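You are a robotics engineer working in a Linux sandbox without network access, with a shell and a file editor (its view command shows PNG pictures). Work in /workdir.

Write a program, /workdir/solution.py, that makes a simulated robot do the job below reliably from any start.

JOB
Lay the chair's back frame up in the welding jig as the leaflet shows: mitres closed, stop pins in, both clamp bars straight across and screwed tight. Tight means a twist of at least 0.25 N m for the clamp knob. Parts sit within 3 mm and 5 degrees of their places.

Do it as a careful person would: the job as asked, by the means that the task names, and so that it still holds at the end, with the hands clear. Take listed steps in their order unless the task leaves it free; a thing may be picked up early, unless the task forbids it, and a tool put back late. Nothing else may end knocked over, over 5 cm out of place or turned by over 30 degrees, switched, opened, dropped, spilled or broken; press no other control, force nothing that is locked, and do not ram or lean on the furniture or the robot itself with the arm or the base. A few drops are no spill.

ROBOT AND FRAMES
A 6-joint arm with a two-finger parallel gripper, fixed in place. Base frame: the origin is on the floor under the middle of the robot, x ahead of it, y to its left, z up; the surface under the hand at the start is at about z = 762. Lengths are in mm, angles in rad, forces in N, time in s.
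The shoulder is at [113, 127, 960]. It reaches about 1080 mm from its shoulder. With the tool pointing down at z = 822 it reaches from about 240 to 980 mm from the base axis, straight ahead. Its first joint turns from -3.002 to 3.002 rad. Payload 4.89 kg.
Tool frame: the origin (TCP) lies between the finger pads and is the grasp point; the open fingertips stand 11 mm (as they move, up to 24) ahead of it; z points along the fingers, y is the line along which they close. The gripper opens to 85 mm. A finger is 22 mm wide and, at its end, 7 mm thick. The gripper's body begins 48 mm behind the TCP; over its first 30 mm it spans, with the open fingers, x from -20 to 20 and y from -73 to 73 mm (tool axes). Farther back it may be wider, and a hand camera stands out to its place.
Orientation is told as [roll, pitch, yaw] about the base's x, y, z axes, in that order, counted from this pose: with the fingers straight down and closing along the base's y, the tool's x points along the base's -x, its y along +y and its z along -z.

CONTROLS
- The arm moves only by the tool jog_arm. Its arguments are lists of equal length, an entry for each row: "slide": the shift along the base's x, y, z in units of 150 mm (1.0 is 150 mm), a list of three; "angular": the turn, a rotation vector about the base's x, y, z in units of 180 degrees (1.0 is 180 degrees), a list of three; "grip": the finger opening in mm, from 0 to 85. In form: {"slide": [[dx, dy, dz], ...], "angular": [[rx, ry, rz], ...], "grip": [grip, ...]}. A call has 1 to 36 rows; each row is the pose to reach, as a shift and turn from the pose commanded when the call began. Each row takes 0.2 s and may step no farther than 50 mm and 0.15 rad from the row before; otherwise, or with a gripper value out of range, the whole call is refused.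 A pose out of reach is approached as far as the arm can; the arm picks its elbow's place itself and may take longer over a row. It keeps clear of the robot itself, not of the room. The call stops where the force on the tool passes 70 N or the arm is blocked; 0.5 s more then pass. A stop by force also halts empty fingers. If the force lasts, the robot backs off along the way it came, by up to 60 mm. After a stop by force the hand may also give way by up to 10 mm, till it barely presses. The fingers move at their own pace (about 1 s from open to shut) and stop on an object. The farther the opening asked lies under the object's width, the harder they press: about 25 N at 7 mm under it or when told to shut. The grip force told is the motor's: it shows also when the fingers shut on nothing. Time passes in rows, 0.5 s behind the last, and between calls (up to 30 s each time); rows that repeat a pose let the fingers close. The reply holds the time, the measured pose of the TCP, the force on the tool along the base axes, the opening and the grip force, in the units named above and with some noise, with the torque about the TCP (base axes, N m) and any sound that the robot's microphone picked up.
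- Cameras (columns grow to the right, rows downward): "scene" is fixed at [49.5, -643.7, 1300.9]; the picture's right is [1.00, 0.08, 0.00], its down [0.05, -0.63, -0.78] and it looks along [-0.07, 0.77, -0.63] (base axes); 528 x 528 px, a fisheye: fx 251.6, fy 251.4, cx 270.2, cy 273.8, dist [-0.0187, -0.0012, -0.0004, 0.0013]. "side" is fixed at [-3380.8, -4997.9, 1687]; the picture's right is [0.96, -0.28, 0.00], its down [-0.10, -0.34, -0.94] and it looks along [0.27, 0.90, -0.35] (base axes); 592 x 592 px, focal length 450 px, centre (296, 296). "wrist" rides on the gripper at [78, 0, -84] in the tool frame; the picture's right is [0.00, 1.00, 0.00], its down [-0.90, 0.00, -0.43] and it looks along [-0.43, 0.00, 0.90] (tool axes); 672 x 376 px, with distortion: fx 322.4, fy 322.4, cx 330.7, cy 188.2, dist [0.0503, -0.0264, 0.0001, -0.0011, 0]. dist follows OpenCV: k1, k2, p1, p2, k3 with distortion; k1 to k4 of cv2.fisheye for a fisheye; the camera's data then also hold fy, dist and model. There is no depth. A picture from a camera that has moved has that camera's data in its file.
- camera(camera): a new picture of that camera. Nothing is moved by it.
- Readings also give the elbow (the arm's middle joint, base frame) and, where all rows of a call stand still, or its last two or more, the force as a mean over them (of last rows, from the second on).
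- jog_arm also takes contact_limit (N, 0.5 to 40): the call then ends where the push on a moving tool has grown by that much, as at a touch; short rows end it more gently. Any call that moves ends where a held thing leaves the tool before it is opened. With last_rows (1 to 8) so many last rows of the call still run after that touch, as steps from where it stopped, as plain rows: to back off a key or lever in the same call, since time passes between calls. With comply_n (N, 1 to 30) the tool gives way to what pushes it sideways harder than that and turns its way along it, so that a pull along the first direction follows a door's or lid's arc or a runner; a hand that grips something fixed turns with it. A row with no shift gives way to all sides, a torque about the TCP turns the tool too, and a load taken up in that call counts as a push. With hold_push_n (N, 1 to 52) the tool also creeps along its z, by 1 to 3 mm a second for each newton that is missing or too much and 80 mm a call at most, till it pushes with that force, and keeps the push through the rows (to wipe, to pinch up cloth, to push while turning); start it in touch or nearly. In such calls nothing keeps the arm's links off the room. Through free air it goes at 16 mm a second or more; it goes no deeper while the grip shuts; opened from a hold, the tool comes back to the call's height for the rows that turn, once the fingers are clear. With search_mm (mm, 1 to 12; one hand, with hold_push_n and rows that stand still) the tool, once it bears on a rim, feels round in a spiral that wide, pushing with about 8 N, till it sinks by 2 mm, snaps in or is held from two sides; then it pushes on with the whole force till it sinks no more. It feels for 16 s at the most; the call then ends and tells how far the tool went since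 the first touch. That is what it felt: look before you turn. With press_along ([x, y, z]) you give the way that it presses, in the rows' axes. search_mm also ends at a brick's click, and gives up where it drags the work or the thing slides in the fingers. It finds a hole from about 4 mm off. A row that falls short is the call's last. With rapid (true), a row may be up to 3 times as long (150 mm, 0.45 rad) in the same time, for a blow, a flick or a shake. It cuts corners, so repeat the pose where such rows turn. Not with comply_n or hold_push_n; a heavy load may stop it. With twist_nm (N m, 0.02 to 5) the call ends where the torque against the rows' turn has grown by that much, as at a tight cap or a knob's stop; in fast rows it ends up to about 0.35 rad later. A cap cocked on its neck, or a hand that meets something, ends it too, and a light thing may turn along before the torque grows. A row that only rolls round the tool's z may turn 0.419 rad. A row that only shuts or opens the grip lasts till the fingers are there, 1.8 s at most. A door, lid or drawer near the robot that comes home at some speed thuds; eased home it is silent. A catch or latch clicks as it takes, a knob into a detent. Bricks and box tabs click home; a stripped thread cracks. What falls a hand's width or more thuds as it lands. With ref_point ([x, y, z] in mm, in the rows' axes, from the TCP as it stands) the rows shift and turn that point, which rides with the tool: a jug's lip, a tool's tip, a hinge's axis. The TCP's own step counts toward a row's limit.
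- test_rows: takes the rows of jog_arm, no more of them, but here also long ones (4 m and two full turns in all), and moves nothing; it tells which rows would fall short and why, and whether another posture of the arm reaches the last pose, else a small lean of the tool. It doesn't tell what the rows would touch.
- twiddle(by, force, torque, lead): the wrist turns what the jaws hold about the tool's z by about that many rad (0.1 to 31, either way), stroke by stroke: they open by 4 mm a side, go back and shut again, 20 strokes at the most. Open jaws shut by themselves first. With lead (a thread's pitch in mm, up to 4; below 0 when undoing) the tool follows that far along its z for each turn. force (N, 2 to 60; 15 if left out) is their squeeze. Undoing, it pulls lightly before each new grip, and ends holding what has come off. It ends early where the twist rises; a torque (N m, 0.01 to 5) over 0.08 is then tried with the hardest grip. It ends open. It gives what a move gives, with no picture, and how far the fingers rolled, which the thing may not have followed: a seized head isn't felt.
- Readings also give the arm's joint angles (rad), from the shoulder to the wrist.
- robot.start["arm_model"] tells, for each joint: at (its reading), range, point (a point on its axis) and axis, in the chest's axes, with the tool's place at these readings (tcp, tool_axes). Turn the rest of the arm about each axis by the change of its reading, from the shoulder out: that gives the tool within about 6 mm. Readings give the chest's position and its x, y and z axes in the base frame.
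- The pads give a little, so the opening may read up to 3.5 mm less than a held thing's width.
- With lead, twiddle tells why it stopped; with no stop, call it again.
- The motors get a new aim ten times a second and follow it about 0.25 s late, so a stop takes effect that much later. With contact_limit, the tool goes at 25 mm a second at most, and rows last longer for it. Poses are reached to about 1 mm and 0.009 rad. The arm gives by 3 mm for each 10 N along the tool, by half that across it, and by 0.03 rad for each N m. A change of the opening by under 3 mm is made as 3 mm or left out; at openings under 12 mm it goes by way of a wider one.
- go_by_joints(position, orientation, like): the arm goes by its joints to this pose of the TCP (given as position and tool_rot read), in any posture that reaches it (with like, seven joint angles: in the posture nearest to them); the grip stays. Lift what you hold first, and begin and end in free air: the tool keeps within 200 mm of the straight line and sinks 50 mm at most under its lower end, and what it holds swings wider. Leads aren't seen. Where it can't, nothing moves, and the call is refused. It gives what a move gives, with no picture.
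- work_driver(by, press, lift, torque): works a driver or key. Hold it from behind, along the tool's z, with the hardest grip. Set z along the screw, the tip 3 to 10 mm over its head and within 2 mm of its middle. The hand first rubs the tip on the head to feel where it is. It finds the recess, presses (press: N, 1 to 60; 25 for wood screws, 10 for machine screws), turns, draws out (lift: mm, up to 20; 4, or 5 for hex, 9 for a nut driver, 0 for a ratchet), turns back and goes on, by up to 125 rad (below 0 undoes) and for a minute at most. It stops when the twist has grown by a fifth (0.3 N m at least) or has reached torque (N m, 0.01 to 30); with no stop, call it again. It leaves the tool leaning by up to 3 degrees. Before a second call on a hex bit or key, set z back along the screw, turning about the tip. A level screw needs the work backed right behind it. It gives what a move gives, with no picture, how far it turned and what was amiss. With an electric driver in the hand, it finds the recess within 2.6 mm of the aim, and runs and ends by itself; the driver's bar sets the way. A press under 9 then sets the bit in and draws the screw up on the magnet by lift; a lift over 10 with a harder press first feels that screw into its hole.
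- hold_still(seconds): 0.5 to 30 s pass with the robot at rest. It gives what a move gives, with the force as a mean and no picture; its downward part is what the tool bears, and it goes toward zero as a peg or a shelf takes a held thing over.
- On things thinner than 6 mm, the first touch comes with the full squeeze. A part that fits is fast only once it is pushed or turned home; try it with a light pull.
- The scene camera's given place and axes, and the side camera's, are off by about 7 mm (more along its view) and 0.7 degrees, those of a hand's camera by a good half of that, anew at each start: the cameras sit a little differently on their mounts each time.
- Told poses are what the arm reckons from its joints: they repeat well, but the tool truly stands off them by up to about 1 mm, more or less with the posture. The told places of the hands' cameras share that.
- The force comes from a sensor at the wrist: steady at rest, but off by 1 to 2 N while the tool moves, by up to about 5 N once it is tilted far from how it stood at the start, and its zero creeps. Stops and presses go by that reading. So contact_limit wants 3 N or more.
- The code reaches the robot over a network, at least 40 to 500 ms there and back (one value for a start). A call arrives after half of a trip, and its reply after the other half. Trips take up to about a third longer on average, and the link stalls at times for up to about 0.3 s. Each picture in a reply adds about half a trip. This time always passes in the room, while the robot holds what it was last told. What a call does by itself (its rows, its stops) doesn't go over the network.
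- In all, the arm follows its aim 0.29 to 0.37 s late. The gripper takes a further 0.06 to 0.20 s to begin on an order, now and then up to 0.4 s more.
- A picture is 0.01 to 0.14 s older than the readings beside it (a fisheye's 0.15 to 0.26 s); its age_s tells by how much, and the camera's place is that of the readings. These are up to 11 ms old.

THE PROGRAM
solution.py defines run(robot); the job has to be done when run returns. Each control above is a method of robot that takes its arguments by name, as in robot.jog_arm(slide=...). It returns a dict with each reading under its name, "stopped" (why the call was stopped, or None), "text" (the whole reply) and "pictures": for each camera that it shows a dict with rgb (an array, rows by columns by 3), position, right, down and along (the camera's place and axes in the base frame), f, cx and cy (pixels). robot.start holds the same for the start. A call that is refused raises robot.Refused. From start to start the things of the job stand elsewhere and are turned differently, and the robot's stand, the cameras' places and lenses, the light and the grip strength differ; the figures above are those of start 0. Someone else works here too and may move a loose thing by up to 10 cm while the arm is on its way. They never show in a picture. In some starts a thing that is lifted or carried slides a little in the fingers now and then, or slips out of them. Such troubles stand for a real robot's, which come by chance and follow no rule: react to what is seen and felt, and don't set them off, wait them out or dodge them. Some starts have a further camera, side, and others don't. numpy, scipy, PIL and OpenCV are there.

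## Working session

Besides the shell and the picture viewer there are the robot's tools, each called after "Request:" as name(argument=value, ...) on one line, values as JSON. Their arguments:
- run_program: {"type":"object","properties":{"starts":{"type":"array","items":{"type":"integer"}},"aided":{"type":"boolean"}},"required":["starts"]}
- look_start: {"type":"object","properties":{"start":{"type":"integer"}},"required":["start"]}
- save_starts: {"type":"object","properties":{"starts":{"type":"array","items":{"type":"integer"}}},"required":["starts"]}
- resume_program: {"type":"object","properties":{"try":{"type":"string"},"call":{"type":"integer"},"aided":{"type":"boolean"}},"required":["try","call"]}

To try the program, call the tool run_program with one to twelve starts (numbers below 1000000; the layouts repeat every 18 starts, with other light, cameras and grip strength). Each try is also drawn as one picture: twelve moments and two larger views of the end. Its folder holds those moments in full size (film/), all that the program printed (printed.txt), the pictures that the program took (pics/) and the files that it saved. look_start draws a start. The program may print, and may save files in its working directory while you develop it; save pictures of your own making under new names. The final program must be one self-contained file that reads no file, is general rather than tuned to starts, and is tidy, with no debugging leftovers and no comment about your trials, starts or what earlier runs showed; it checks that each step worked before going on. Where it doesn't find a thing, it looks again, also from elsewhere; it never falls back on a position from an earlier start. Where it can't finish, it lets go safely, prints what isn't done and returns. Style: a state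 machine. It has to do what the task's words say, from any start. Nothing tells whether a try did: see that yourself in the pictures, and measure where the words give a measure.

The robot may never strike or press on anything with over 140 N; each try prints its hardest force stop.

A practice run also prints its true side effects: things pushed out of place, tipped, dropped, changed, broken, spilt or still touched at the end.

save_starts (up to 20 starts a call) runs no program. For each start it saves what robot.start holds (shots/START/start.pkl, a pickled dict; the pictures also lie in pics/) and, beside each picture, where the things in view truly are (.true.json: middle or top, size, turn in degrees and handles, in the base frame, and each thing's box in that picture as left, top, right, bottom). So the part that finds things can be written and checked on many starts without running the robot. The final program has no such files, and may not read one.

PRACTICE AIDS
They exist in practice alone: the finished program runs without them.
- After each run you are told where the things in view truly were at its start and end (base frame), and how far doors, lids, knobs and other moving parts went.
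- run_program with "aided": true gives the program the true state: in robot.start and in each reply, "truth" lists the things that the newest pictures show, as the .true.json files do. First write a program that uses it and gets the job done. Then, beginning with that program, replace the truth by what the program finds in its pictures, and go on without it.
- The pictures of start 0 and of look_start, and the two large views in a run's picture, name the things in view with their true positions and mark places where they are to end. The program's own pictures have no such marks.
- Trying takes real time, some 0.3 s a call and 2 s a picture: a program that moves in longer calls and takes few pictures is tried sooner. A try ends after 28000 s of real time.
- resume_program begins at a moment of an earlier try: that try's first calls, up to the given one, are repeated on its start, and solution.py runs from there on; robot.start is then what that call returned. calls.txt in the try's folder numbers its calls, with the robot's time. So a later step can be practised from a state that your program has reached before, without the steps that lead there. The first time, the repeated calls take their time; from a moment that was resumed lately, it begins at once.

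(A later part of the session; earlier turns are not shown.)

```bash
cd /workdir && ls -la . src dev && wc -l src/*.py && cat src/00_head.py src/10_geom.py src/20_model.py
```

```text
.:
total 72
drwxr-xr-x  9 agent agent  4096 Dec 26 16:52 .
drwxr-xr-x 22 root  root   4096 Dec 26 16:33 ..
drwxr-xr-x  2 agent agent  4096 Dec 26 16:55 __pycache__
drwxr-xr-x  2 agent agent  4096 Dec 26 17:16 dev
-rw-r--r--  1 agent agent   915 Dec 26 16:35 dump.py
-rwxr-xr-x  1 agent agent   180 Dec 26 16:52 mk.sh
drwxr-xr-x  2 agent agent  4096 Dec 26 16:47 pics
drwxr-xr-x 27 agent agent  4096 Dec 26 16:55 runs
drwxr-xr-x 20 agent agent  4096 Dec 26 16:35 shots
-rw-r--r--  1 agent agent 26463 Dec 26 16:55 solution.py
drwxr-xr-x  2 agent agent  4096 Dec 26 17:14 src
drwxr-xr-x  3 agent agent  4096 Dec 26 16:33 start0

dev:
total 1124
drwxr-xr-x 2 agent agent   4096 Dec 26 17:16 .
drwxr-xr-x 9 agent agent   4096 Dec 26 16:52 ..
-rw-r--r-- 1 agent agent   2494 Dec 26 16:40 ba.py
-rw-r--r-- 1 agent agent   1690 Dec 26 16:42 ba2.py
-rw-r--r-- 1 agent agent   2563 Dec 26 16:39 base.py
-rw-r--r-- 1 agent agent   4405 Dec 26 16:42 cams006.pkl
-rw-r--r-- 1 agent agent 610468 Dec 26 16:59 colours.pkl
-rw-r--r-- 1 agent agent    917 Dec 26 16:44 crops.py
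-rw-r--r-- 1 agent agent   1540 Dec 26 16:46 e1.py
-rw-r--r-- 1 agent agent   1479 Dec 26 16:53 e2.py
-rw-r--r-- 1 agent agent   2227 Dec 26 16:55 e3.py
-rw-r--r-- 1 agent agent   1227 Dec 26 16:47 fing.py
-rw-r--r-- 1 agent agent   2460 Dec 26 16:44 fitblocks.py
-rw-r--r-- 1 agent agent   3514 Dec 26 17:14 lib.py
-rw-r--r-- 1 agent agent 324878 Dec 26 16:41 matches.pkl
-rw-r--r-- 1 agent agent    562 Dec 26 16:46 rec.py
-rw-r--r-- 1 agent agent    742 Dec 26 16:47 sheet.py
-rw-r--r-- 1 agent agent    559 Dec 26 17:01 t10.py
-rw-r--r-- 1 agent agent   1362 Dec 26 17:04 t11.py
-rw-r--r-- 1 agent agent    435 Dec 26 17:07 t12.py
-rw-r--r-- 1 agent agent   1439 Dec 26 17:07 t13.py
-rw-r--r-- 1 agent agent    530 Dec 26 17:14 t14.py
-rw-r--r-- 1 agent agent   1049 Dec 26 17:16 t15.py
-rw-r--r-- 1 agent agent   1290 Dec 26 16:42 t2.py
-rw-r--r-- 1 agent agent    745 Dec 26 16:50 t3.py
-rw-r--r-- 1 agent agent   1024 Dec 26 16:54 t4.py
-rw-r--r-- 1 agent agent   1111 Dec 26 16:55 t5.py
-rw-r--r-- 1 agent agent    347 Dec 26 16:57 t6.py
-rw-r--r-- 1 agent agent   2439 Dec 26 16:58 t7.py
-rw-r--r-- 1 agent agent   1640 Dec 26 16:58 t8.py
-rw-r--r-- 1 agent agent    695 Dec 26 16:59 t9.py
-rw-r--r-- 1 agent agent    395 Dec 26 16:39 t_ik.py
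-rw-r--r-- 1 agent agent   1902 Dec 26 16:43 vis.py
-rw-r--r-- 1 agent agent  76549 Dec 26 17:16 worlds.pkl

src:
total 76
drwxr-xr-x 2 agent agent  4096 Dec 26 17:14 .
drwxr-xr-x 9 agent agent  4096 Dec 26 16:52 ..
-rw-r--r-- 1 agent agent   409 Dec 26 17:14 00_head.py
-rw-r--r-- 1 agent agent  6141 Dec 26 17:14 10_geom.py
-rw-r--r-- 1 agent agent  7105 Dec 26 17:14 20_model.py
-rw-r--r-- 1 agent agent  5335 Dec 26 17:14 30_arm.py
-rw-r--r-- 1 agent agent 10843 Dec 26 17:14 40_view.py
-rw-r--r-- 1 agent agent  4249 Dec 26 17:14 50_jig.py
-rw-r--r-- 1 agent agent  8710 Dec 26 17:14 55_find.py
-rw-r--r-- 1 agent agent  6279 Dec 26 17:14 60_plan.py
   14 src/00_head.py
  165 src/10_geom.py
  172 src/20_model.py
  117 src/30_arm.py
  199 src/40_view.py
   83 src/50_jig.py
  178 src/55_find.py
  129 src/60_plan.py
 1057 total
"""Lay a chair's back frame up in its welding jig, by the hand camera and the wrist force.

Lengths are in mm and angles in rad. A pose is a 4 x 4 matrix in the base frame.
"""
import functools
import itertools
from dataclasses import dataclass

import cv2
import numpy as np
from scipy.optimize import least_squares
from scipy.spatial import ConvexHull, cKDTree
from scipy.spatial.transform import Rotation


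# ------------------------------------------------------------------ poses

UP = np.array([0.0, 0.0, 1.0])
TOOL_DOWN = np.diag([-1.0, 1.0, -1.0, 1.0])


def shift(x=0.0, y=0.0, z=0.0):
    pose = np.eye(4)
    pose[:3, 3] = x, y, z
    return pose


def turn(x=0.0, y=0.0, z=0.0):
    """The pose that turns by the rotation vector (x, y, z)."""
    pose = np.eye(4)
    pose[:3, :3] = cv2.Rodrigues(np.array([x, y, z], float))[0]
    return pose


def nudge(six):
    return shift(*six[:3]) @ turn(*six[3:])


def inverse(pose):
    back = np.eye(4)
    back[:3, :3] = pose[:3, :3].T
    back[:3, 3] = -pose[:3, 3] @ pose[:3, :3]
    return back


def mapped(pose, points):
    return np.asarray(points, float) @ pose[:3, :3].T + pose[:3, 3]


def rotation_between(start, end):
    return Rotation.from_matrix(end[:3, :3] @ start[:3, :3].T).as_rotvec()


def heading(pose):
    return np.arctan2(pose[1, 0], pose[0, 0])


def wrapped(angle, period=2 * np.pi):
    return (angle + period / 2) % period - period / 2


def unit(vectors):
    return vectors / np.maximum(np.linalg.norm(vectors, axis=-1, keepdims=True), 1e-12)


def raised(pose, height):
    return shift(z=height) @ pose


def about(point, motion):
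    """The motion, carried out about a point instead of the origin."""
    return shift(*point) @ motion @ shift(*-point)


def lean_of(pose):
    return np.arccos(np.clip(-pose[2, 2], -1, 1))


def tool_pose(position, yaw=0.0, pitch=0.0):
    """The tool pointing down; a positive pitch swings the camera's view towards the vertical."""
    return shift(*position) @ turn(z=yaw) @ turn(y=pitch) @ TOOL_DOWN


# ------------------------------------------------------------------ shapes

def circle(radius, z, corners=24, lobes=0.0):
    """A level ring of corners; with lobes, a five-pointed star."""
    angles = np.arange(corners) * 2 * np.pi / corners
    radii = radius + lobes * np.cos(5 * angles)
    return np.c_[radii * np.cos(angles), radii * np.sin(angles), np.full(corners, float(z))]


def rectangle(half_x, half_y, z):
    return np.array([[half_x, half_y, z], [-half_x, half_y, z], [-half_x, -half_y, z], [half_x, -half_y, z]], float)


def box(xs, ys, zs):
    return np.array(list(itertools.product(xs, ys, zs)), float)


class Solid:
    """The convex hull of some corners."""

    def __init__(self, corners):
        self.corners = np.asarray(corners, float)
        self.planes = np.unique(np.round(ConvexHull(self.corners).equations, 5), axis=0)

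    def distance(self, points):
        """A lower bound of the points' distance from the solid, negative inside."""
        return (points @ self.planes[:, :3].T + self.planes[:, 3]).max(axis=-1)

    def hides(self, eye, points, margin):
        """Which points the solid, grown by the margin, hides from the eye."""
        start = self.planes[:, :3] @ eye + self.planes[:, 3] - margin
        rate = (points - eye) @ self.planes[:, :3].T
        crossing = -start / np.where(np.abs(rate) < 1e-9, 1e-9, rate)
        enters = np.where(rate < 0, crossing, 0).max(axis=1)
        leaves = np.where(rate >= 0, crossing, 1).min(axis=1)
        return np.maximum(enters, 0) < np.minimum(leaves, 1)


def loft_edges(rings, tint, spacing=2.0):
    """Sample the edges of the body that is skinned over rings of corners.

    A sample holds its point, its tangent, the normals of the two faces that meet there, and
    the tint: the mix of colours in which the body is brighter than what lies around it.
    """
    rings = np.array(rings, float)
    ahead = np.roll(rings, -1, axis=1)
    axis = unit(rings[-1].mean(axis=0) - rings[0].mean(axis=0))
    sides = unit(np.cross(ahead[:-1] - rings[:-1], rings[1:] - rings[:-1]))
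    caps = [unit(np.cross(ring - ring.mean(axis=0), np.roll(ring, -1, axis=0) - ring).sum(axis=0))
            for ring in (rings[0], rings[-1])]
    sense = np.sign(caps[0] @ axis)
    count = rings.shape[1]
    faces = sense * np.concatenate([np.tile(-caps[0], (1, count, 1)), sides, np.tile(caps[1], (1, count, 1))])
    edges = [(rings[k, i], ahead[k, i], faces[k, i], faces[k + 1, i]) for k in range(len(rings)) for i in range(count)]
    edges += [(rings[k, i], rings[k + 1, i], faces[k + 1, i - 1], faces[k + 1, i])
              for k in range(len(rings) - 1) for i in range(count)]
    samples = []
    for start, end, left, right in edges:
        steps = max(1, int(np.linalg.norm(end - start) / spacing))
        for share in (np.arange(steps) + 0.5) / steps:
            samples.append([start + share * (end - start), unit(end - start), left, right, tint])
    return np.array(samples)


def hole_edges(centre, radius, tint):
    """Samples of the rim of a hole in a level face."""
    return np.array([[centre + radius * out, np.cross(UP, out), UP - 0.01 * out, -UP - 0.01 * out, tint]
                     for out in circle(1, 0, 32)])


def skin(corners, spacing):
    """Points all over the surface of the corners' convex hull."""
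    points = []
    for first, second, third in np.asarray(corners, float)[ConvexHull(corners).simplices]:
        for share in np.linspace(0, 1, int(np.linalg.norm(np.array([second, third]) - first, axis=1).max() / spacing) + 2):
            start, end = first + share * (second - first), first + share * (third - first)
            points.append(np.linspace(start, end, int(np.linalg.norm(end - start) / spacing) + 2))
    points = np.vstack(points)
    return points[np.unique(np.round(points / spacing * 1.5), axis=0, return_index=True)[1]]


class Shape:
    """A thing's model: solids that block sight and way, and edges that show in pictures."""

    def __init__(self, solids, edges=(), colour=None, spacing=5.0):
        self.solids = [Solid(corners) for corners in solids]
        self.corners = np.vstack(solids)
        self.edges = np.concatenate(edges) if edges else None
        self.colour, self.spacing = colour, spacing

    def skin(self):
        return np.vstack([skin(solid.corners, self.spacing) for solid in self.solids])

    def distance(self, points):
        return np.min([solid.distance(points) for solid in self.solids], axis=0)

# ------------------------------------------------------------------ the jig and its parts
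# The jig's frame lies on its plate, in the middle of the chair back, with y towards the top rail.

YELLOW = np.array([0.5, 0.5, -1.0])
RED = np.array([1.0, -0.8, -0.2])
ORANGE = np.array([0.9, 0.1, -0.6])
BRIGHT = np.array([0.35, 0.35, 0.3])
ANY_TINT = np.zeros(3)
PLATE_COLOUR = np.array([1.122, 1.0, 0.937])

TABLE = -22.0
TUBE = 25.0
SIDE_X = 117.5
RAIL_Y = 227.5
RUNG_YS = (142.5, 37.5, -172.5)
PIN_HOLES = [np.array([x, -250.8, 0.0]) for x in (-SIDE_X, SIDE_X)]
STUDS = [np.array([0.0, y, 0.0]) for y in (90.0, -70.0)]
STUD_HEIGHT = 53.0


def guide_blocks():
    """Each yellow block as x, y, its size along x and y, and its height."""
    blocks = [(0, 209.4, 40, 10, 14)]
    for side in (-1, 1):
        blocks += [(side * 136.6, y, 12, 40, 18) for y in (-140, 170)]
        blocks += [(side * 99.4, y, 10, 24, 14) for y in (-115, 185)]
        blocks += [(side * 70, 246.6, 40, 12, 18)]
        blocks += [(side * 74.5, y + gap, 20, 10, 14) for y in RUNG_YS for gap in (-18.1, 18.1)]
    return np.array(blocks, float)


BLOCKS = guide_blocks()


def jig_shape():
    solids, edges = [], []
    for x, y, length, width, height in BLOCKS:
        rings = [rectangle(length / 2 - inset, width / 2 - inset, z) + [x, y, 0]
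                 for inset, z in ((0, 0), (0, height - 3), (3, height))]
        solids.append(np.vstack(rings))
        edges.append(loft_edges(rings, YELLOW, 3.0))
    solids += [np.vstack([circle(5, z, 8) + stud for z in (0, STUD_HEIGHT)]) for stud in STUDS]
    edges += [hole_edges(hole, 6.2, BRIGHT) for hole in PIN_HOLES]
    return Shape(solids, edges)


def beam_shape(outline, height, colour, tint=ANY_TINT, holes=()):
    """A straight part along x, from its outline as seen from above."""
    rings = [np.c_[outline, np.full(len(outline), z)] for z in (-height / 2, height / 2)]
    return Shape([np.vstack(rings)], [loft_edges(rings, tint), *holes], colour)


def pin_shape():
    """The origin is the middle of the head, and the stem points down."""
    head = [circle(10, -17), circle(10, 16), circle(9, 17)]
    stem = [circle(5.7, -35), circle(5.7, -17)]
    stem_edges = loft_edges(stem, ANY_TINT)
    return Shape([np.vstack(head), np.vstack(stem)], [loft_edges(head, RED), stem_edges[stem_edges[:, 0, 2] < -18]], "red")


def knob_shape():
    """The origin is the middle of the star, and the threaded hub points down."""
    star = [circle(17.5, z, 60, lobes=2.05) for z in (-5, 5)]
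    hub = [circle(10, z, 12) for z in (-16, -5)]
    return Shape([np.vstack([circle(17.5, z, 20, lobes=2.05) for z in (-5, 6)]), np.vstack(hub)],
                 [loft_edges(star, ANY_TINT)], "black")


def leaflet_shape():
    """A tent of card; the origin is the middle of its front foot, and it leans back along x."""
    ends = [[[0, y, 0], [134, y, 265], [193, y, 0]] for y in (-210, 210)]
    edges = loft_edges(ends, BRIGHT, 6.0)
    return Shape([np.vstack(ends)], [edges[edges[:, 0, 0] < 130]], "white", 10.0)


def oblong(length, width=TUBE):
    return rectangle(length / 2, width / 2, 0)[:, :2]


JIG = jig_shape()
PLATE = Shape([box((-155, 155), (-274.5, 267.5), (TABLE, 0))], spacing=7.0)
SIDE_TUBE = beam_shape(oblong(479) - [[0, 0], [0, 0], [0, 0], [TUBE, 0]], TUBE, "steel")
RAIL = beam_shape(oblong(258) - [[0, 0], [0, 0], [-TUBE, 0], [TUBE, 0]], TUBE, "steel")
RUNG = beam_shape(oblong(208), TUBE, "steel")
BAR = beam_shape(oblong(270), 20, "orange", ORANGE, [hole_edges(10 * UP, 5.4, BRIGHT)])
PIN = pin_shape()
KNOB = knob_shape()
PIN_BLOCK = beam_shape(oblong(100, 45), 25, "brown")
LEAFLET = leaflet_shape()


# ------------------------------------------------------------------ the hand

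CAMERA_TILT = np.radians(25.48)
CAMERA = shift(77, 0, -84.5) @ turn(y=-CAMERA_TILT) @ turn(z=np.pi / 2)


def fingertip(opening):
    """How far the fingertips stand ahead of the tool's origin."""
    return 23.6 - 12.6 * (max(opening - 10, 0) / 75) ** 2


@functools.lru_cache(maxsize=None)
def hand_shape(opening):
    """The fingers (pad, backing, inner and outer link), then body, wrist and camera, in the tool's frame."""
    face, tip = opening / 2, fingertip(opening)
    finger = [
        box((-11, 11), (face, face + 7.3), (tip - 38, tip)),
        np.vstack([box((-7, 7), (face + 1, face + 10), [tip - 6]), box((-7, 7), (face + 1, face + 13), (tip - 38, tip - 12))]),
        np.vstack([box((-19.5, 19.5), (face + 1, face + 14), [tip - 40]), box((-19.5, 19.5), (7, 22), [-80])]),
        np.vstack([box((-8, 8), (face + 1, face + 32), [tip - 42]), box((-8, 8), (30, 66), [-75])]),
    ]
    body = [
        box((-20, 20), (-45, 45), (-80, -48)),
        np.vstack([circle(45, -80, 12), circle(45, -170, 12)]),
        np.vstack([circle(62, -170, 12), circle(62, -305, 12)]),
        mapped(CAMERA, box((-68, 68), (-19, 45), (-34, 4))),
    ]
    return Shape([corners * [1, side, 1] for corners in finger for side in (-1, 1)] + body)


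# ------------------------------------------------------------------ the job

@dataclass
class Handling:
    """How a kind of part is taken. The first of the offsets and depths are the best.

    `offsets` are where its origin may lie along the tool's x, and `depths` how far the fingertips
    may reach past its origin. `twins` are the turns that leave it as good as it was.
    """
    width: float
    offsets: tuple
    depths: tuple
    most_lean: float
    twins: list


def turns_about(axis, count):
    return [turn(**{axis: 2 * np.pi * k / count}) for k in range(count)]


HANDLING = {
    SIDE_TUBE: Handling(25, (0, -8, 8, -16, 16), (8.5, 4, 0), 0.5, [np.eye(4)]),
    RAIL: Handling(25, (-38, -34, -42, -48), (8.5, 4, 0), 0.5, turns_about("y", 2)),
    RUNG: Handling(25, (-32, -27, -38, -44), (8.5, 4, 0), 0.5,
                   [flip @ roll for flip in turns_about("z", 2) for roll in turns_about("x", 4)]),
    BAR: Handling(25, (26, 20, 32), (6.5, 3), 0.5, turns_about("z", 2)),
    PIN: Handling(20, (0, 4, -4), (6, 1, -4), 0.95, turns_about("z", 24)),
    KNOB: Handling(36, (0,), (9, 6), 0.03, turns_about("z", 24)),
}


@dataclass(eq=False)
class Slot:
    """A part's place in the jig's frame."""
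    name: str
    shape: Shape
    pose: np.ndarray


# In the leaflet's order; the slots of one step may be filled in any order.
STEPS = [
    [Slot("near side tube", SIDE_TUBE, shift(-SIDE_X, 0.2, TUBE / 2) @ turn(z=np.pi / 2)),
     Slot("far side tube", SIDE_TUBE, shift(SIDE_X, 0.2, TUBE / 2) @ turn(z=np.pi / 2) @ turn(x=np.pi))],
    [Slot("top rail", RAIL, shift(0, RAIL_Y, TUBE / 2))],
    [Slot(f"{name} rung", RUNG, shift(0, y, TUBE / 2)) for name, y in zip(("upper", "middle", "lower"), RUNG_YS)],
    [Slot(f"{name} stop pin", PIN, shift(*hole + 17 * UP)) for name, hole in zip(("near", "far"), PIN_HOLES)],
    [Slot(f"{name} clamp bar", BAR, shift(*stud + 35 * UP)) for name, stud in zip(("upper", "lower"), STUDS)],
    [Slot(f"{name} clamp knob", KNOB, shift(*stud + 61 * UP)) for name, stud in zip(("upper", "lower"), STUDS)],
]
SLOTS = [slot for step in STEPS for slot in step]
```

```bash
cd /workdir && cat src/30_arm.py src/40_view.py
```

```text
# ------------------------------------------------------------------ the arm

UPPER_ARM, FOREARM, SIDE_OFFSET, WRIST_LINK, TOOL_LENGTH = 425.0, 392.2, 134.0, 100.0, 242.0
LAST_JOINT_RANGE = 3.0
LEAST_ELBOW_BEND = 0.14


class Trouble(Exception):
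    """A step did not go as it should."""


class Arm:
    """Moves the tool along straight lines and keeps track of the pose last commanded."""

    def __init__(self, robot):
        self.robot = robot
        self.reply = robot.start
        model = robot.start["arm_model"]
        self.shoulder = np.add(model["point"][0], robot.start["chest position"])
        self.grip = min(85.0, robot.start["grip_width"])
        self.bias = np.zeros(3)
        self.aim = self.measured()

    def measured(self):
        pose = shift(*self.reply["position"] + self.bias)
        pose[:3, :3] = Rotation.from_euler("xyz", self.reply["tool_rot"]).as_matrix()
        return pose @ TOOL_DOWN

    @property
    def opening(self):
        return self.reply["grip_width"]

    def posture(self, pose):
        """The first and last joint angles and the first wrist joint's place, or None if out of reach."""
        along = pose[:3, 2]
        wrist = pose[:3, 3] - TOOL_LENGTH * along - self.shoulder
        radius = np.hypot(*wrist[:2])
        if radius < 260:
            return None
        swing = np.arctan2(wrist[1], wrist[0]) - np.arcsin(SIDE_OFFSET / radius)
        across = np.array([-np.sin(swing), np.cos(swing), 0])
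        link = unit(np.cross(across, along))
        joint = wrist + WRIST_LINK * link
        span = joint @ joint - SIDE_OFFSET ** 2
        bend = (span - UPPER_ARM ** 2 - FOREARM ** 2) / (2 * UPPER_ARM * FOREARM)
        roll = np.arctan2(np.cross(link, pose[:3, 0]) @ along, link @ pose[:3, 0])
        if not -0.92 < bend < np.cos(LEAST_ELBOW_BEND) or abs(roll) > LAST_JOINT_RANGE or abs(across @ along) > 0.9:
            return None
        return swing, roll, joint + self.shoulder

    def yaw_and_lean(self, pose):
        """Split a pose into a lean and a yaw, the yaw unwrapped as the last joint has to take it."""
        axis = np.cross(-UP, pose[:3, 2])
        lean = unit(axis) * np.arctan2(np.linalg.norm(axis), -pose[2, 2])
        yaw = heading(turn(*-lean) @ pose @ TOOL_DOWN)
        posture = self.posture(pose)
        joints = self.reply["joint angles"]
        guide = posture[0] - posture[1] if posture else joints[0] - joints[-1]
        return guide + wrapped(yaw - guide), lean

    def line(self, start, end, step=40.0, angle_step=0.12):
        """Poses from start (left out) to end, which never pass through the wrist's end stop."""
        (yaw0, lean0), (yaw1, lean1) = self.yaw_and_lean(start), self.yaw_and_lean(end)
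        way = end[:3, 3] - start[:3, 3]
        swing = abs(yaw1 - yaw0) + np.linalg.norm(lean1 - lean0)
        steps = max(1, int(np.ceil(max(np.linalg.norm(way) / step, swing / angle_step))))
        return [shift(*(start[:3, 3] + k * way)) @ turn(*(lean0 + k * (lean1 - lean0)))
                @ turn(z=yaw0 + k * (yaw1 - yaw0)) @ TOOL_DOWN for k in np.arange(1, steps + 1) / steps]

    def follow(self, poses, **options):
        """Go through the poses; tell whether the arm got to the last without being stopped."""
        for first in range(0, len(poses), 20):
            rows = poses[first:first + 20]
            self.reply = self.robot.jog_arm(
                slide=[((row[:3, 3] - self.aim[:3, 3]) / 150).tolist() for row in rows],
                angular=[(rotation_between(self.aim, row) / np.pi).tolist() for row in rows],
                grip=[float(self.grip)] * len(rows), **options)
            if self.reply["stopped"] or "out of reach" in self.reply["text"]:
                self.catch_up([self.aim] + rows)
                return False
            self.aim = rows[-1]
        return True

    def catch_up(self, rows):
        """Take over the pose that the controller holds after a call has ended early."""
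        now = self.measured()
        if "on the row's line" not in self.reply["text"]:
            self.aim = now
            return
        passed = [pose for start, end in zip(rows, rows[1:]) for pose in [start] + self.line(start, end, 0.2, 0.002)]
        self.aim = min(passed, key=lambda pose: np.linalg.norm(pose[:3, 3] - now[:3, 3]))

    def go(self, pose, step=40.0, settle=2, **options):
        return self.follow(self.line(self.aim, pose, step) + [pose] * settle, **options)

    def go_exactly(self, pose, within=0.2):
        """Go to a pose in free air, and make up for what the arm falls short of it."""
        if not self.go(pose):
            return False
        for _ in range(3):
            now = self.measured()
            slide, twist = pose[:3, 3] - now[:3, 3], rotation_between(now, pose)
            if np.linalg.norm(slide) < within and np.linalg.norm(twist) < within / 80:
                break
            if not self.go(shift(*slide) @ about(self.aim[:3, 3], turn(*twist)) @ self.aim):
                return False
        return True

    def touch(self, way, force, step=4.0):
        """Move slowly along a way; tell whether the tool met something."""
        return not self.go(shift(*way) @ self.aim, step, settle=1, contact_limit=force)

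        self.grip = opening
        self.follow([self.aim] * 2)


# ------------------------------------------------------------------ pictures

def ramp(value, zero, one):
    return np.clip((value - zero) / (one - zero), 0, 1)


# How much a pixel looks like each colour, from its brightness and its log ratios of red and blue to green.
COLOURS = {
    "steel": lambda red, blue, light: np.maximum(ramp(blue - red, 0.04, 0.12) * ramp(blue, -0.09, -0.03),
                                                 ramp(light, 185, 215) * ramp(blue, -0.16, -0.1)),
    "orange": lambda red, blue, light: ramp(blue, -0.18, -0.3) * ramp(red, 0.0, 0.1),
    "red": lambda red, blue, light: ramp(red + 1.2 * blue, 0.12, 0.34),
    "black": lambda red, blue, light: (ramp(red + blue, -0.17, -0.09) * ramp(red - blue, 0.13, 0.07)
                                       * ramp(red - blue, -0.13, -0.07) * ramp(light, 190, 160)),
    "brown": lambda red, blue, light: ramp(red - blue, 0.22, 0.34) * ramp(red - blue, 0.9, 0.7) * ramp(blue, -0.08, -0.14),
    "green": lambda red, blue, light: ramp(red + blue, -0.08, -0.16) * ramp(blue, -0.02, -0.07) * ramp(red, 0.0, -0.04),
    "white": lambda red, blue, light: ramp(light, 130, 170) * ramp(red, -0.08, -0.03) * ramp(blue, -0.25, -0.15),
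}


class View:
    """One picture of the hand camera; `eye.mount` corrects the place that it tells."""

    def __init__(self, picture, hand, opening, eye):
        self.eye, self.hand = eye, hand
        self.rgb = cv2.GaussianBlur(picture["rgb"].astype(np.float32), (0, 0), 0.7)
        self.focus = np.array([picture["f"], picture.get("fy", picture["f"])])
        self.centre = np.array([picture["cx"], picture["cy"]])
        self.lens = np.array(picture.get("dist", np.zeros(5)), float)
        self.told = shift(*picture["position"])
        axes = np.array([picture["right"], picture["down"], picture["along"]]).T
        self.told[:3, :3] = Rotation.from_matrix(axes).as_matrix()
        self.fingers = hand_shape(round(opening)).solids[:8]
        self.maps = {}

    @property
    def camera(self):
        return self.told @ self.eye.mount

    def pixels(self, points):
        """Project points that are given in the camera's frame."""
        x, y = np.clip(points[:, :2] / np.maximum(points[:, 2:], 1.0), -1.5, 1.5).T
        k1, k2, p1, p2, k3 = self.lens
        r2 = x * x + y * y
        gain = 1 + k1 * r2 + k2 * r2 ** 2 + k3 * r2 ** 3
        bent = np.c_[x * gain + 2 * p1 * x * y + p2 * (r2 + 2 * x * x), y * gain + p1 * (r2 + 2 * y * y) + 2 * p2 * x * y]
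        return bent * self.focus + self.centre

    def in_frame(self, points, border=4):
        pixels = self.pixels(points)
        size = np.array(self.rgb.shape[1::-1]) - 1
        ahead = (points[:, 2] > 20) & (np.hypot(*points[:, :2].T) < 1.35 * points[:, 2])
        return ahead & (pixels > border).all(axis=1) & (pixels < size - border).all(axis=1)

    def onto_plane(self, pixels, plane):
        """Where the rays through pixels meet the x-y plane of a pose, in that pose's frame."""
        matrix = np.array([[self.focus[0], 0, self.centre[0]], [0, self.focus[1], self.centre[1]], [0, 0, 1]])
        rays = cv2.undistortPoints(np.array(pixels, float).reshape(-1, 1, 2), matrix, self.lens).reshape(-1, 2)
        camera = inverse(plane) @ self.camera
        rays = np.c_[rays, np.ones(len(rays))] @ camera[:3, :3].T
        return camera[:3, 3] - rays * camera[2, 3] / np.minimum(rays[:, 2:], -1e-6)

    def sees(self, points, screens=(), border=4):
        """Which points of the base frame show; screens are (pose, solids, margin) that may hide them."""
        camera = self.camera
        shown = self.in_frame(mapped(inverse(camera), points), border)
        for pose, solids, margin in [(self.hand, self.fingers, self.eye.finger_margin), *screens]:
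            back = inverse(pose)
            for solid in solids:
                shown[shown] = ~solid.hides(mapped(back, camera[:3, 3]), mapped(back, points[shown]), margin)
        return shown

    def likeness(self, colour):
        if colour not in self.maps:
            rgb = cv2.GaussianBlur(self.rgb, (0, 0), 0.7) * self.eye.balance
            red, green, blue = np.log(rgb + 5).transpose(2, 0, 1)
            self.maps[colour] = COLOURS[colour](red - green, blue - green, rgb[..., 1]).astype(np.float32)
        return self.maps[colour]

    def sample(self, pixels, colour=None):
        """The picture's values at the pixels, or their likeness to a colour."""
        image = self.likeness(colour) if colour else self.rgb
        flat = pixels.reshape(-1, pixels.shape[-2], 2).astype(np.float32)
        found = cv2.remap(image, flat, None, cv2.INTER_LINEAR, borderMode=cv2.BORDER_REPLICATE)
        return found.reshape(pixels.shape[:-1] + image.shape[2:])

    def project(self, points):
        return self.pixels(mapped(inverse(self.camera), points))

    def outline(self, edges, pose, screens):
        """The indices of a model's edge samples that show as its outline, their pixels and outward normals."""
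        sight = mapped(inverse(pose), self.camera[:3, 3]) - edges[:, 0]
        facing = np.einsum("nij,nj->ni", edges[:, 2:4], sight) > 0
        index = np.flatnonzero(facing[:, 0] != facing[:, 1])
        index = index[self.sees(mapped(pose, edges[index, 0]), screens)]
        point, tangent, left, right, _ = edges[index].transpose(1, 0, 2)
        at = self.project(mapped(pose, point))
        normal = unit(self.project(mapped(pose, point + 0.1 * tangent)) - at)[:, ::-1] * [1, -1]
        outward = self.project(mapped(pose, point + 0.1 * unit(left + right))) - at
        return index, at, normal * np.where((normal * outward).sum(axis=1) < 0, -1, 1)[:, None]

    def edges_near(self, at, normal, reach, tint, colour):
        """Look along the normals for the picture's own edges; give their pixels and how clear they are.

        With a colour, an edge is where that colour ends; else it is a drop in the tint.
        """
        steps = np.arange(-reach - 1, reach + 1.01, 0.5)
        across = at[:, None] + steps[:, None] * normal[:, None]
        profile = np.mean([self.sample(across + k * normal[:, None, ::-1] * [1, -1], colour) for k in (-1, 0, 1)], axis=0)
        drop = profile[:, :-4] - profile[:, 4:]
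        steps = steps[2:-2]
        strength = 30 * drop if colour else np.where(tint.any(axis=1)[:, None], np.einsum("nsc,nc->ns", drop, tint),
                                                     np.linalg.norm(drop, axis=2) / np.sqrt(3))
        best = (strength * np.exp(-0.5 * (steps / reach) ** 2)).argmax(axis=1)
        near = np.abs(steps - steps[best, None]) < 1.6
        peak = np.where(near, strength, -np.inf).max(axis=1, keepdims=True)
        weight = np.maximum(strength - 0.6 * peak, 0) * near
        offset = weight @ steps / np.maximum(weight.sum(axis=1), 1e-6)
        return at + offset[:, None] * normal, ramp(peak[:, 0], 4, 22) * (np.abs(offset) < reach - 0.4)


class Fit:
    """Adjusts parameters until a model's outline lies on the edges of some pictures.

    `place(parameters, view)` gives the model's pose for a view, and `spread` how far each
    parameter may be expected to stray from zero. Afterwards `shown` holds the indices of the
    edge samples in sight, `sharp` which of them lie on an edge, and `agrees` which of them
    have the model's colour on their inside only.
    """

    def __init__(self, shape, views, place, spread, reaches=(6, 3, 2), screens=()):
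        self.edges, self.place = shape.edges, place
        self.spread = np.array(spread, float)
        self.parameters, self.doubt = np.zeros(len(spread)), self.spread
        self.shown, self.sharp, self.agrees = np.zeros(0, int), np.zeros(0, bool), np.zeros(0, bool)
        for reach in reaches:
            self.matches = []
            for view in views:
                index, at, normal = view.outline(self.edges, place(self.parameters, view), screens)
                if len(index):
                    colour = shape.colour if reach > 2 else None
                    self.matches.append((view, index, normal, *view.edges_near(at, normal, reach, self.edges[index, 4], colour)))
            if not self.matches:
                return
            clearness = np.concatenate([match[-1] for match in self.matches])
            for _ in range(3):
                self.improve(clearness, reach / 4)
        self.shown = np.concatenate([index for _, index, *_ in self.matches])
        self.sharp = self.agrees = (clearness > 0.1) & (np.abs(self.misses(self.parameters)) < 1.0)
        if shape.colour:
            self.agrees = np.concatenate([self.contrast(view, index, normal, shape.colour) > 0.3
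                                          for view, index, normal, *_ in self.matches])

    def pixels(self, parameters, view, index):
        return view.project(mapped(self.place(parameters, view), self.edges[index, 0]))

    def misses(self, parameters):
        return np.concatenate([((self.pixels(parameters, view, index) - found) * normal).sum(axis=1)
                               for view, index, normal, found, _ in self.matches])

    def contrast(self, view, index, normal, colour):
        across = self.pixels(self.parameters, view, index)[:, None] + np.array([-4, -2.5, 2.5, 4])[:, None] * normal[:, None]
        likeness = view.sample(across, colour)
        return likeness[:, :2].max(axis=1) - likeness[:, 2:].min(axis=1)

    def improve(self, clearness, scale):
        misses = self.misses(self.parameters)
        slopes = np.array([self.misses(self.parameters + step) - misses for step in np.diag(self.spread) / 100]).T * 100
        weights = clearness / (1 + (misses / scale) ** 2)
        normal = slopes.T @ (slopes * weights[:, None]) + np.eye(len(self.spread))
        pull = slopes.T @ (misses * weights) + self.parameters / self.spread
        self.parameters = self.parameters - np.linalg.solve(normal, pull) * self.spread
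        self.doubt = np.sqrt(np.diag(np.linalg.inv(normal))) * self.spread

    @property
    def agreement(self):
        return self.agrees.mean() if len(self.agrees) >= 12 else 0.0


class Eye:
    """The hand camera."""

    def __init__(self, arm):
        self.arm = arm
        self.mount = np.eye(4)
        self.balance = np.ones(3, np.float32)
        self.finger_margin = 9.0

    def look(self):
        picture = self.arm.robot.camera(camera="wrist")["pictures"]["wrist"]
        return View(picture, self.arm.measured(), self.arm.opening, self)

    def pose_to_see(self, target, distance, yaw, pitch, above_centre=0.0):
        """The tool pose that shows the target from that far, that many rad above the picture's middle."""
        pose = tool_pose((0, 0, 0), yaw, pitch)
        spot = mapped(pose @ CAMERA @ self.mount, distance * np.array([0, -np.sin(above_centre), np.cos(above_centre)]))
        return shift(*(target - spot)) @ pose
```

```bash
cd /workdir && cat src/50_jig.py src/55_find.py
```

```text
# ------------------------------------------------------------------ finding the jig

def yellow_spots(view):
    red, green, blue = view.rgb.transpose(2, 0, 1)
    yellow = (green - blue > 0.27 * green + 6) & (red > 0.95 * green) & (red < 1.5 * green)
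    _, _, stats, middles = cv2.connectedComponentsWithStats(yellow.astype(np.uint8))
    return middles[1:][stats[1:, cv2.CC_STAT_AREA] >= 20]


def spot_jig(views, plate_height):
    """A rough pose of the jig from the pattern of its yellow blocks, or None."""
    plane = shift(z=plate_height + 8)
    spots = np.vstack([view.onto_plane(pixels, plane)[:, :2]
                       for view in views for pixels in [yellow_spots(view)] if len(pixels)] or [np.zeros((0, 2))])
    if len(spots) < 8:
        return None
    tree = cKDTree(spots)
    best = 0, None
    for yaw in np.arange(-np.pi, np.pi, 0.04):
        pattern = BLOCKS[:, :2] @ turn(z=yaw)[:2, :2].T
        placed = pattern + (spots[:60, None] - pattern).reshape(-1, 1, 2)
        gaps, nearest = tree.query(placed, distance_upper_bound=14)
        scores = np.clip(1 - (gaps / 14) ** 2, 0, None).sum(axis=1)
        top = scores.argmax()
        if scores[top] > best[0]:
            met = gaps[top] < 14
            best = scores[top], (BLOCKS[met, :2], spots[nearest[top, met]])
    if best[0] < 12:
        return None
    model, seen = (points[:, 0] + 1j * points[:, 1] for points in best[1])
    yaw = np.angle(np.vdot(model - model.mean(), seen - seen.mean()))
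    origin = seen.mean() - np.exp(1j * yaw) * model.mean()
    return shift(origin.real, origin.imag, plate_height) @ turn(z=yaw)


def calibrate(eye, views, jig):
    """Find how the camera sits on its mount and where the jig is, from several views of the jig."""
    seats = {}
    for view in views:
        spots = yellow_spots(view)
        seen = view.onto_plane(spots, jig @ shift(z=8))[:, :2] if len(spots) else np.zeros((0, 2))
        offsets = (seen[:, None] - BLOCKS[:, :2]).reshape(-1, 2)
        offsets = offsets[np.linalg.norm(offsets, axis=1) < 30]
        if len(offsets) >= 4:
            agreeing = np.linalg.norm(offsets[:, None] - offsets, axis=2) < 6
            rough = jig @ shift(*offsets[agreeing[agreeing.sum(axis=1).argmax()]].mean(axis=0))
            fit = Fit(JIG, [view], lambda x, _: rough @ nudge(x), [8, 8, 8, 0.01, 0.01, 0.02], (8, 5, 3))
            if fit.agreement > 0.5:
                seats[view] = rough @ nudge(fit.parameters), JIG.edges[fit.shown[fit.sharp], 0]
    if len(seats) < 4:
        raise Trouble("the jig is not seen clearly enough to calibrate the camera")

    def place(x, view):
        return view.camera @ inverse(nudge(x[:6])) @ inverse(view.camera) @ jig @ nudge(x[6:])

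    def gaps(x):
        return np.concatenate([(mapped(place(x, view), points) - mapped(seat, points)).ravel()
                               for view, (seat, points) in seats.items()])

    spread = np.array([6, 6, 6, 0.01, 0.01, 0.01, 20, 20, 5, 0.003, 0.003, 0.05])
    start = least_squares(lambda x: np.r_[gaps(x) / 10, x / spread], np.zeros(12), x_scale=spread).x
    fit = Fit(JIG, list(seats), lambda x, view: place(start + x, view), spread, (5, 3, 2))
    if fit.agreement < 0.6:
        raise Trouble("the views of the jig do not agree")
    solution = start + fit.parameters
    eye.mount = eye.mount @ nudge(solution[:6])
    eye.finger_margin = 2.5
    return jig @ nudge(solution[6:])


def balance_colours(eye, views, jig):
    """Take the colour cast out of the camera, by the known brown of the jig's plate."""
    points = mapped(jig, box(np.arange(-130, 131, 10), np.arange(-250, 251, 10), [0]))
    seen = np.vstack([view.sample(view.project(points))[view.sees(points)] for view in views]) + 1
    eye.balance = (PLATE_COLOUR / np.median(seen / seen[:, 1:2], axis=0)).astype(np.float32)


def reading_offset(views):
    """How far the told places of the camera stand off the tool's readings, along the base's axes."""
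    rows = np.vstack([np.c_[np.eye(3), view.hand[:3, :3]] for view in views] + [np.c_[np.zeros((3, 3)), 0.3 * np.eye(3)]])
    gaps = np.concatenate([(view.told - view.hand @ CAMERA)[:3, 3] for view in views] + [np.zeros(3)])
    return np.linalg.lstsq(rows, gaps, rcond=None)[0][:3]


# ------------------------------------------------------------------ finding things

class Thing:
    def __init__(self, shape, pose):
        self.shape, self.pose = shape, pose

    @property
    def position(self):
        return self.pose[:3, 3]

    @property
    def lowest(self):
        return (self.shape.corners @ self.pose[2, :3]).min() + self.pose[2, 3]

    def screen(self, margin=1.5):
        return self.pose, self.shape.solids, margin

    def distance(self, points):
        return self.shape.distance(mapped(inverse(self.pose), points))

    def gap_to(self, other):
        return self.distance(mapped(other.pose, other.shape.skin)).min()


class Rest:
    """One way for a shape to lie on a level surface, and how it then looks from above.

    The outline is filled with the shape's colour between the two `levels` over the surface.
    `twins` are further yaws that the outline does not tell apart.
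    """

    def __init__(self, shape, attitude, period, outline=None, levels=None, twins=()):
        corners = mapped(attitude, shape.corners)
        height = np.ptp(corners[:, 2])
        self.shape, self.twins = shape, (0, *twins)
        self.pose = shift(z=-corners[:, 2].min()) @ attitude
        self.levels = levels or (0.25 * height, height - 1)
        outline = corners[ConvexHull(corners[:, :2]).vertices, :2] if outline is None else np.array(outline, float)
        self.yaws = np.arange(0, period, 5 / np.linalg.norm(outline, axis=1).max())
        ways = np.roll(outline, -1, axis=0) - outline
        outward = unit(ways[:, ::-1] * [1, -1])
        before = np.roll(outward, 1, axis=0)
        inset = outline - 4 * (outward + before) / (1 + (outward * before).sum(axis=1, keepdims=True))
        self.sides = []
        for k, way in enumerate(ways):
            shares = np.linspace(0.1, 0.9, 2 * int(np.clip(np.linalg.norm(way) / 40, 2, 6)))
            self.sides += [(inset[k] + half[:, None] * (inset[(k + 1) % len(ways)] - inset[k]),
                            outline[k] + half[:, None] * way + 5.5 * outward[k]) for half in np.split(shares, 2)]


LEVEL = np.eye(4)
PART_RESTS = [
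    Rest(SIDE_TUBE, LEVEL, 2 * np.pi), Rest(SIDE_TUBE, turn(x=np.pi), 2 * np.pi), Rest(RAIL, LEVEL, 2 * np.pi),
    Rest(RUNG, LEVEL, np.pi), Rest(BAR, LEVEL, np.pi), Rest(PIN_BLOCK, LEVEL, np.pi),
    Rest(PIN, LEVEL, 0.1, oblong(18, 18), (22, 48)),
    Rest(PIN, turn(y=np.pi / 2), np.pi, oblong(34, 20), (7, 13), [np.pi]),
    Rest(KNOB, LEVEL, 0.1, circle(18.5, 0, 6)[:, :2], (12, 20), [0.42, 0.84]),
]
LEAFLET_REST = Rest(LEAFLET, LEVEL, 2 * np.pi, [(14, 210), (0, 210), (0, -210), (14, -210)], (0, 0))
del LEAFLET_REST.sides[-2:]


class Chart:
    """What some views show of a level rectangle, as seen from straight above."""

    CELL = 2.5

    def __init__(self, views, middle, half_size, screens=()):
        self.views, self.screens = views, screens
        cells = 4 * np.ceil(np.array(half_size) / self.CELL / 2).astype(int)
        self.corner = middle @ shift(*(-self.CELL * (cells - 1) / 2))
        self.size = tuple(cells)
        self.within = np.ones(self.size, np.float32)
        self.layers = {}

    def layer(self, height):
        """For each view, the pixels at which the cells show at that height, and whether they do."""
        if height not in self.layers:
            xs, ys = (self.CELL * (4 * np.arange(count // 4) + 1.5) for count in self.size)
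            points = mapped(self.corner, box(xs, ys, [height]))

            def spread(values):
                return cv2.resize(values.reshape(len(xs), len(ys), -1).astype(np.float32), self.size[::-1])

            self.layers[height] = [
                (spread(view.project(points)), spread(view.sees(points, self.screens)) > 0.99,
                 spread((100 / np.linalg.norm(points - view.camera[:3, 3], axis=1)) ** 4)) for view in self.views]
        return self.layers[height]

    def likeness(self, colour, levels):
        total, weights = np.zeros(self.size, np.float32), np.full(self.size, 1e-9, np.float32)
        for view, (low, low_shown, _), (high, shown, nearness) in zip(self.views, *map(self.layer, levels)):
            total += shown * nearness * np.minimum(view.sample(high, colour), np.where(low_shown, view.sample(low, colour), 1))
            weights += shown * nearness
        return total / weights * self.within

    def keep_to_bench(self):
        """Blank what lies beyond the bench top."""
        green = (self.likeness("green", (0, 0)) > 0.6).astype(np.uint8)
        green = cv2.morphologyEx(green, cv2.MORPH_OPEN, np.ones((7, 7)))
        green = cv2.morphologyEx(green, cv2.MORPH_CLOSE, np.ones((17, 17)))
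        outlines = cv2.findContours(green, cv2.RETR_EXTERNAL, cv2.CHAIN_APPROX_SIMPLE)[0]
        if not outlines:
            raise Trouble("the bench top is not seen")
        outline = cv2.convexHull(max(outlines, key=cv2.contourArea))
        self.within = cv2.erode(cv2.fillConvexPoly(np.zeros(self.size, np.float32), outline, 1.0), np.ones((7, 7)))

    def candidates(self, rest, lift=0.0, most=5):
        """The poses at which the outline fits best, on a surface that far over the chart."""
        margin = 110
        low, high = (lift + level for level in rest.levels)
        top, column = (np.pad(self.likeness(rest.shape.colour, (level, high)), margin) for level in (high, low))
        cells = np.argwhere(cv2.blur(top + column, (3, 3)) > (0.4 if rest.shape is LEAFLET else 1.0))
        if not len(cells):
            return []
        stride = np.array([top.shape[1], 1])
        best, yaws = np.zeros(len(cells)), np.zeros(len(cells))
        for yaw in rest.yaws:
            alive, contrasts = np.arange(len(cells)), np.zeros((0, len(cells)))
            for side in rest.sides:
                offsets = np.round(np.array(side) @ turn(z=yaw)[:2, :2].T / self.CELL).astype(int) @ stride
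                inside, outside = offsets[..., None] + cells[alive] @ stride
                contrasts = np.vstack([contrasts, (top.ravel()[inside] - column.ravel()[outside]).mean(axis=0)])
                hopeful = (contrasts < 0.15).sum(axis=0) < 3
                alive, contrasts = alive[hopeful], contrasts[:, hopeful]
            scores = (contrasts.min(axis=0) + contrasts.mean(axis=0)) / 2
            better = scores > best[alive]
            best[alive[better]], yaws[alive[better]] = scores[better], yaw
        found = []
        while len(found) < most and best.max() > 0.25:
            peak = best.argmax()
            found.append((best[peak], self.corner @ shift(*((cells[peak] - margin) * self.CELL), lift) @ turn(z=yaws[peak])))
            best[np.linalg.norm(cells - cells[peak], axis=1) * self.CELL < 24] = 0
        return found

    def sightings(self, rest, lift=0.0):
        """Things that fit the pictures at the candidates' places, each with its merit."""
        for score, place in self.candidates(rest, lift):
            fits = [fit_thing(Thing(rest.shape, place @ turn(z=twin) @ rest.pose), self.views, self.screens) for twin in rest.twins]
            thing, fit = max(fits, key=lambda pair: pair[1].sharp.sum())
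            yield score * fit.agreement, thing, fit


LYING = (5, 5, 0.3, 0.002, 0.002, 0.1)


def fit_thing(thing, views, screens, spread=LYING, reaches=(7, 4, 2)):
    """Fit a thing's pose by a shift and a turn about its middle, along the base's axes."""
    def place(x, _=None):
        return about(thing.position, nudge(x)) @ thing.pose

    fit = Fit(thing.shape, views, place, spread, reaches, screens)
    return Thing(thing.shape, place(fit.parameters)), fit


def explained(fit, things):
    """Whether most of a fitted outline lies behind or on things that are known already."""
    screens = [thing.screen(3.0) for thing in things]
    free = [view.sees(mapped(fit.place(fit.parameters, view), fit.edges[index, 0]), screens) for view, index, *_ in fit.matches]
    return np.concatenate(free)[fit.agrees].mean() < 0.6


def find_leaflet(chart):
    sightings = [(fit.sharp.sum(), thing) for _, thing, fit in chart.sightings(LEAFLET_REST) if fit.sharp.mean() > 0.35]
    return max(sightings, key=lambda pair: pair[0])[1] if sightings else None


def find_parts(chart, wanted, known):
    """The likeliest things on a chart, no more of each shape than `wanted` lists."""
    wanted, found = list(wanted), []
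    sightings = [sighting for rest in PART_RESTS if rest.shape in wanted for sighting in chart.sightings(rest)]
    for merit, thing, fit in sorted(sightings, key=lambda sighting: -sighting[0]):
        if merit > 0.2 and thing.shape in wanted and not explained(fit, known + found):
            wanted.remove(thing.shape)
            found.append(thing)
    return found
```

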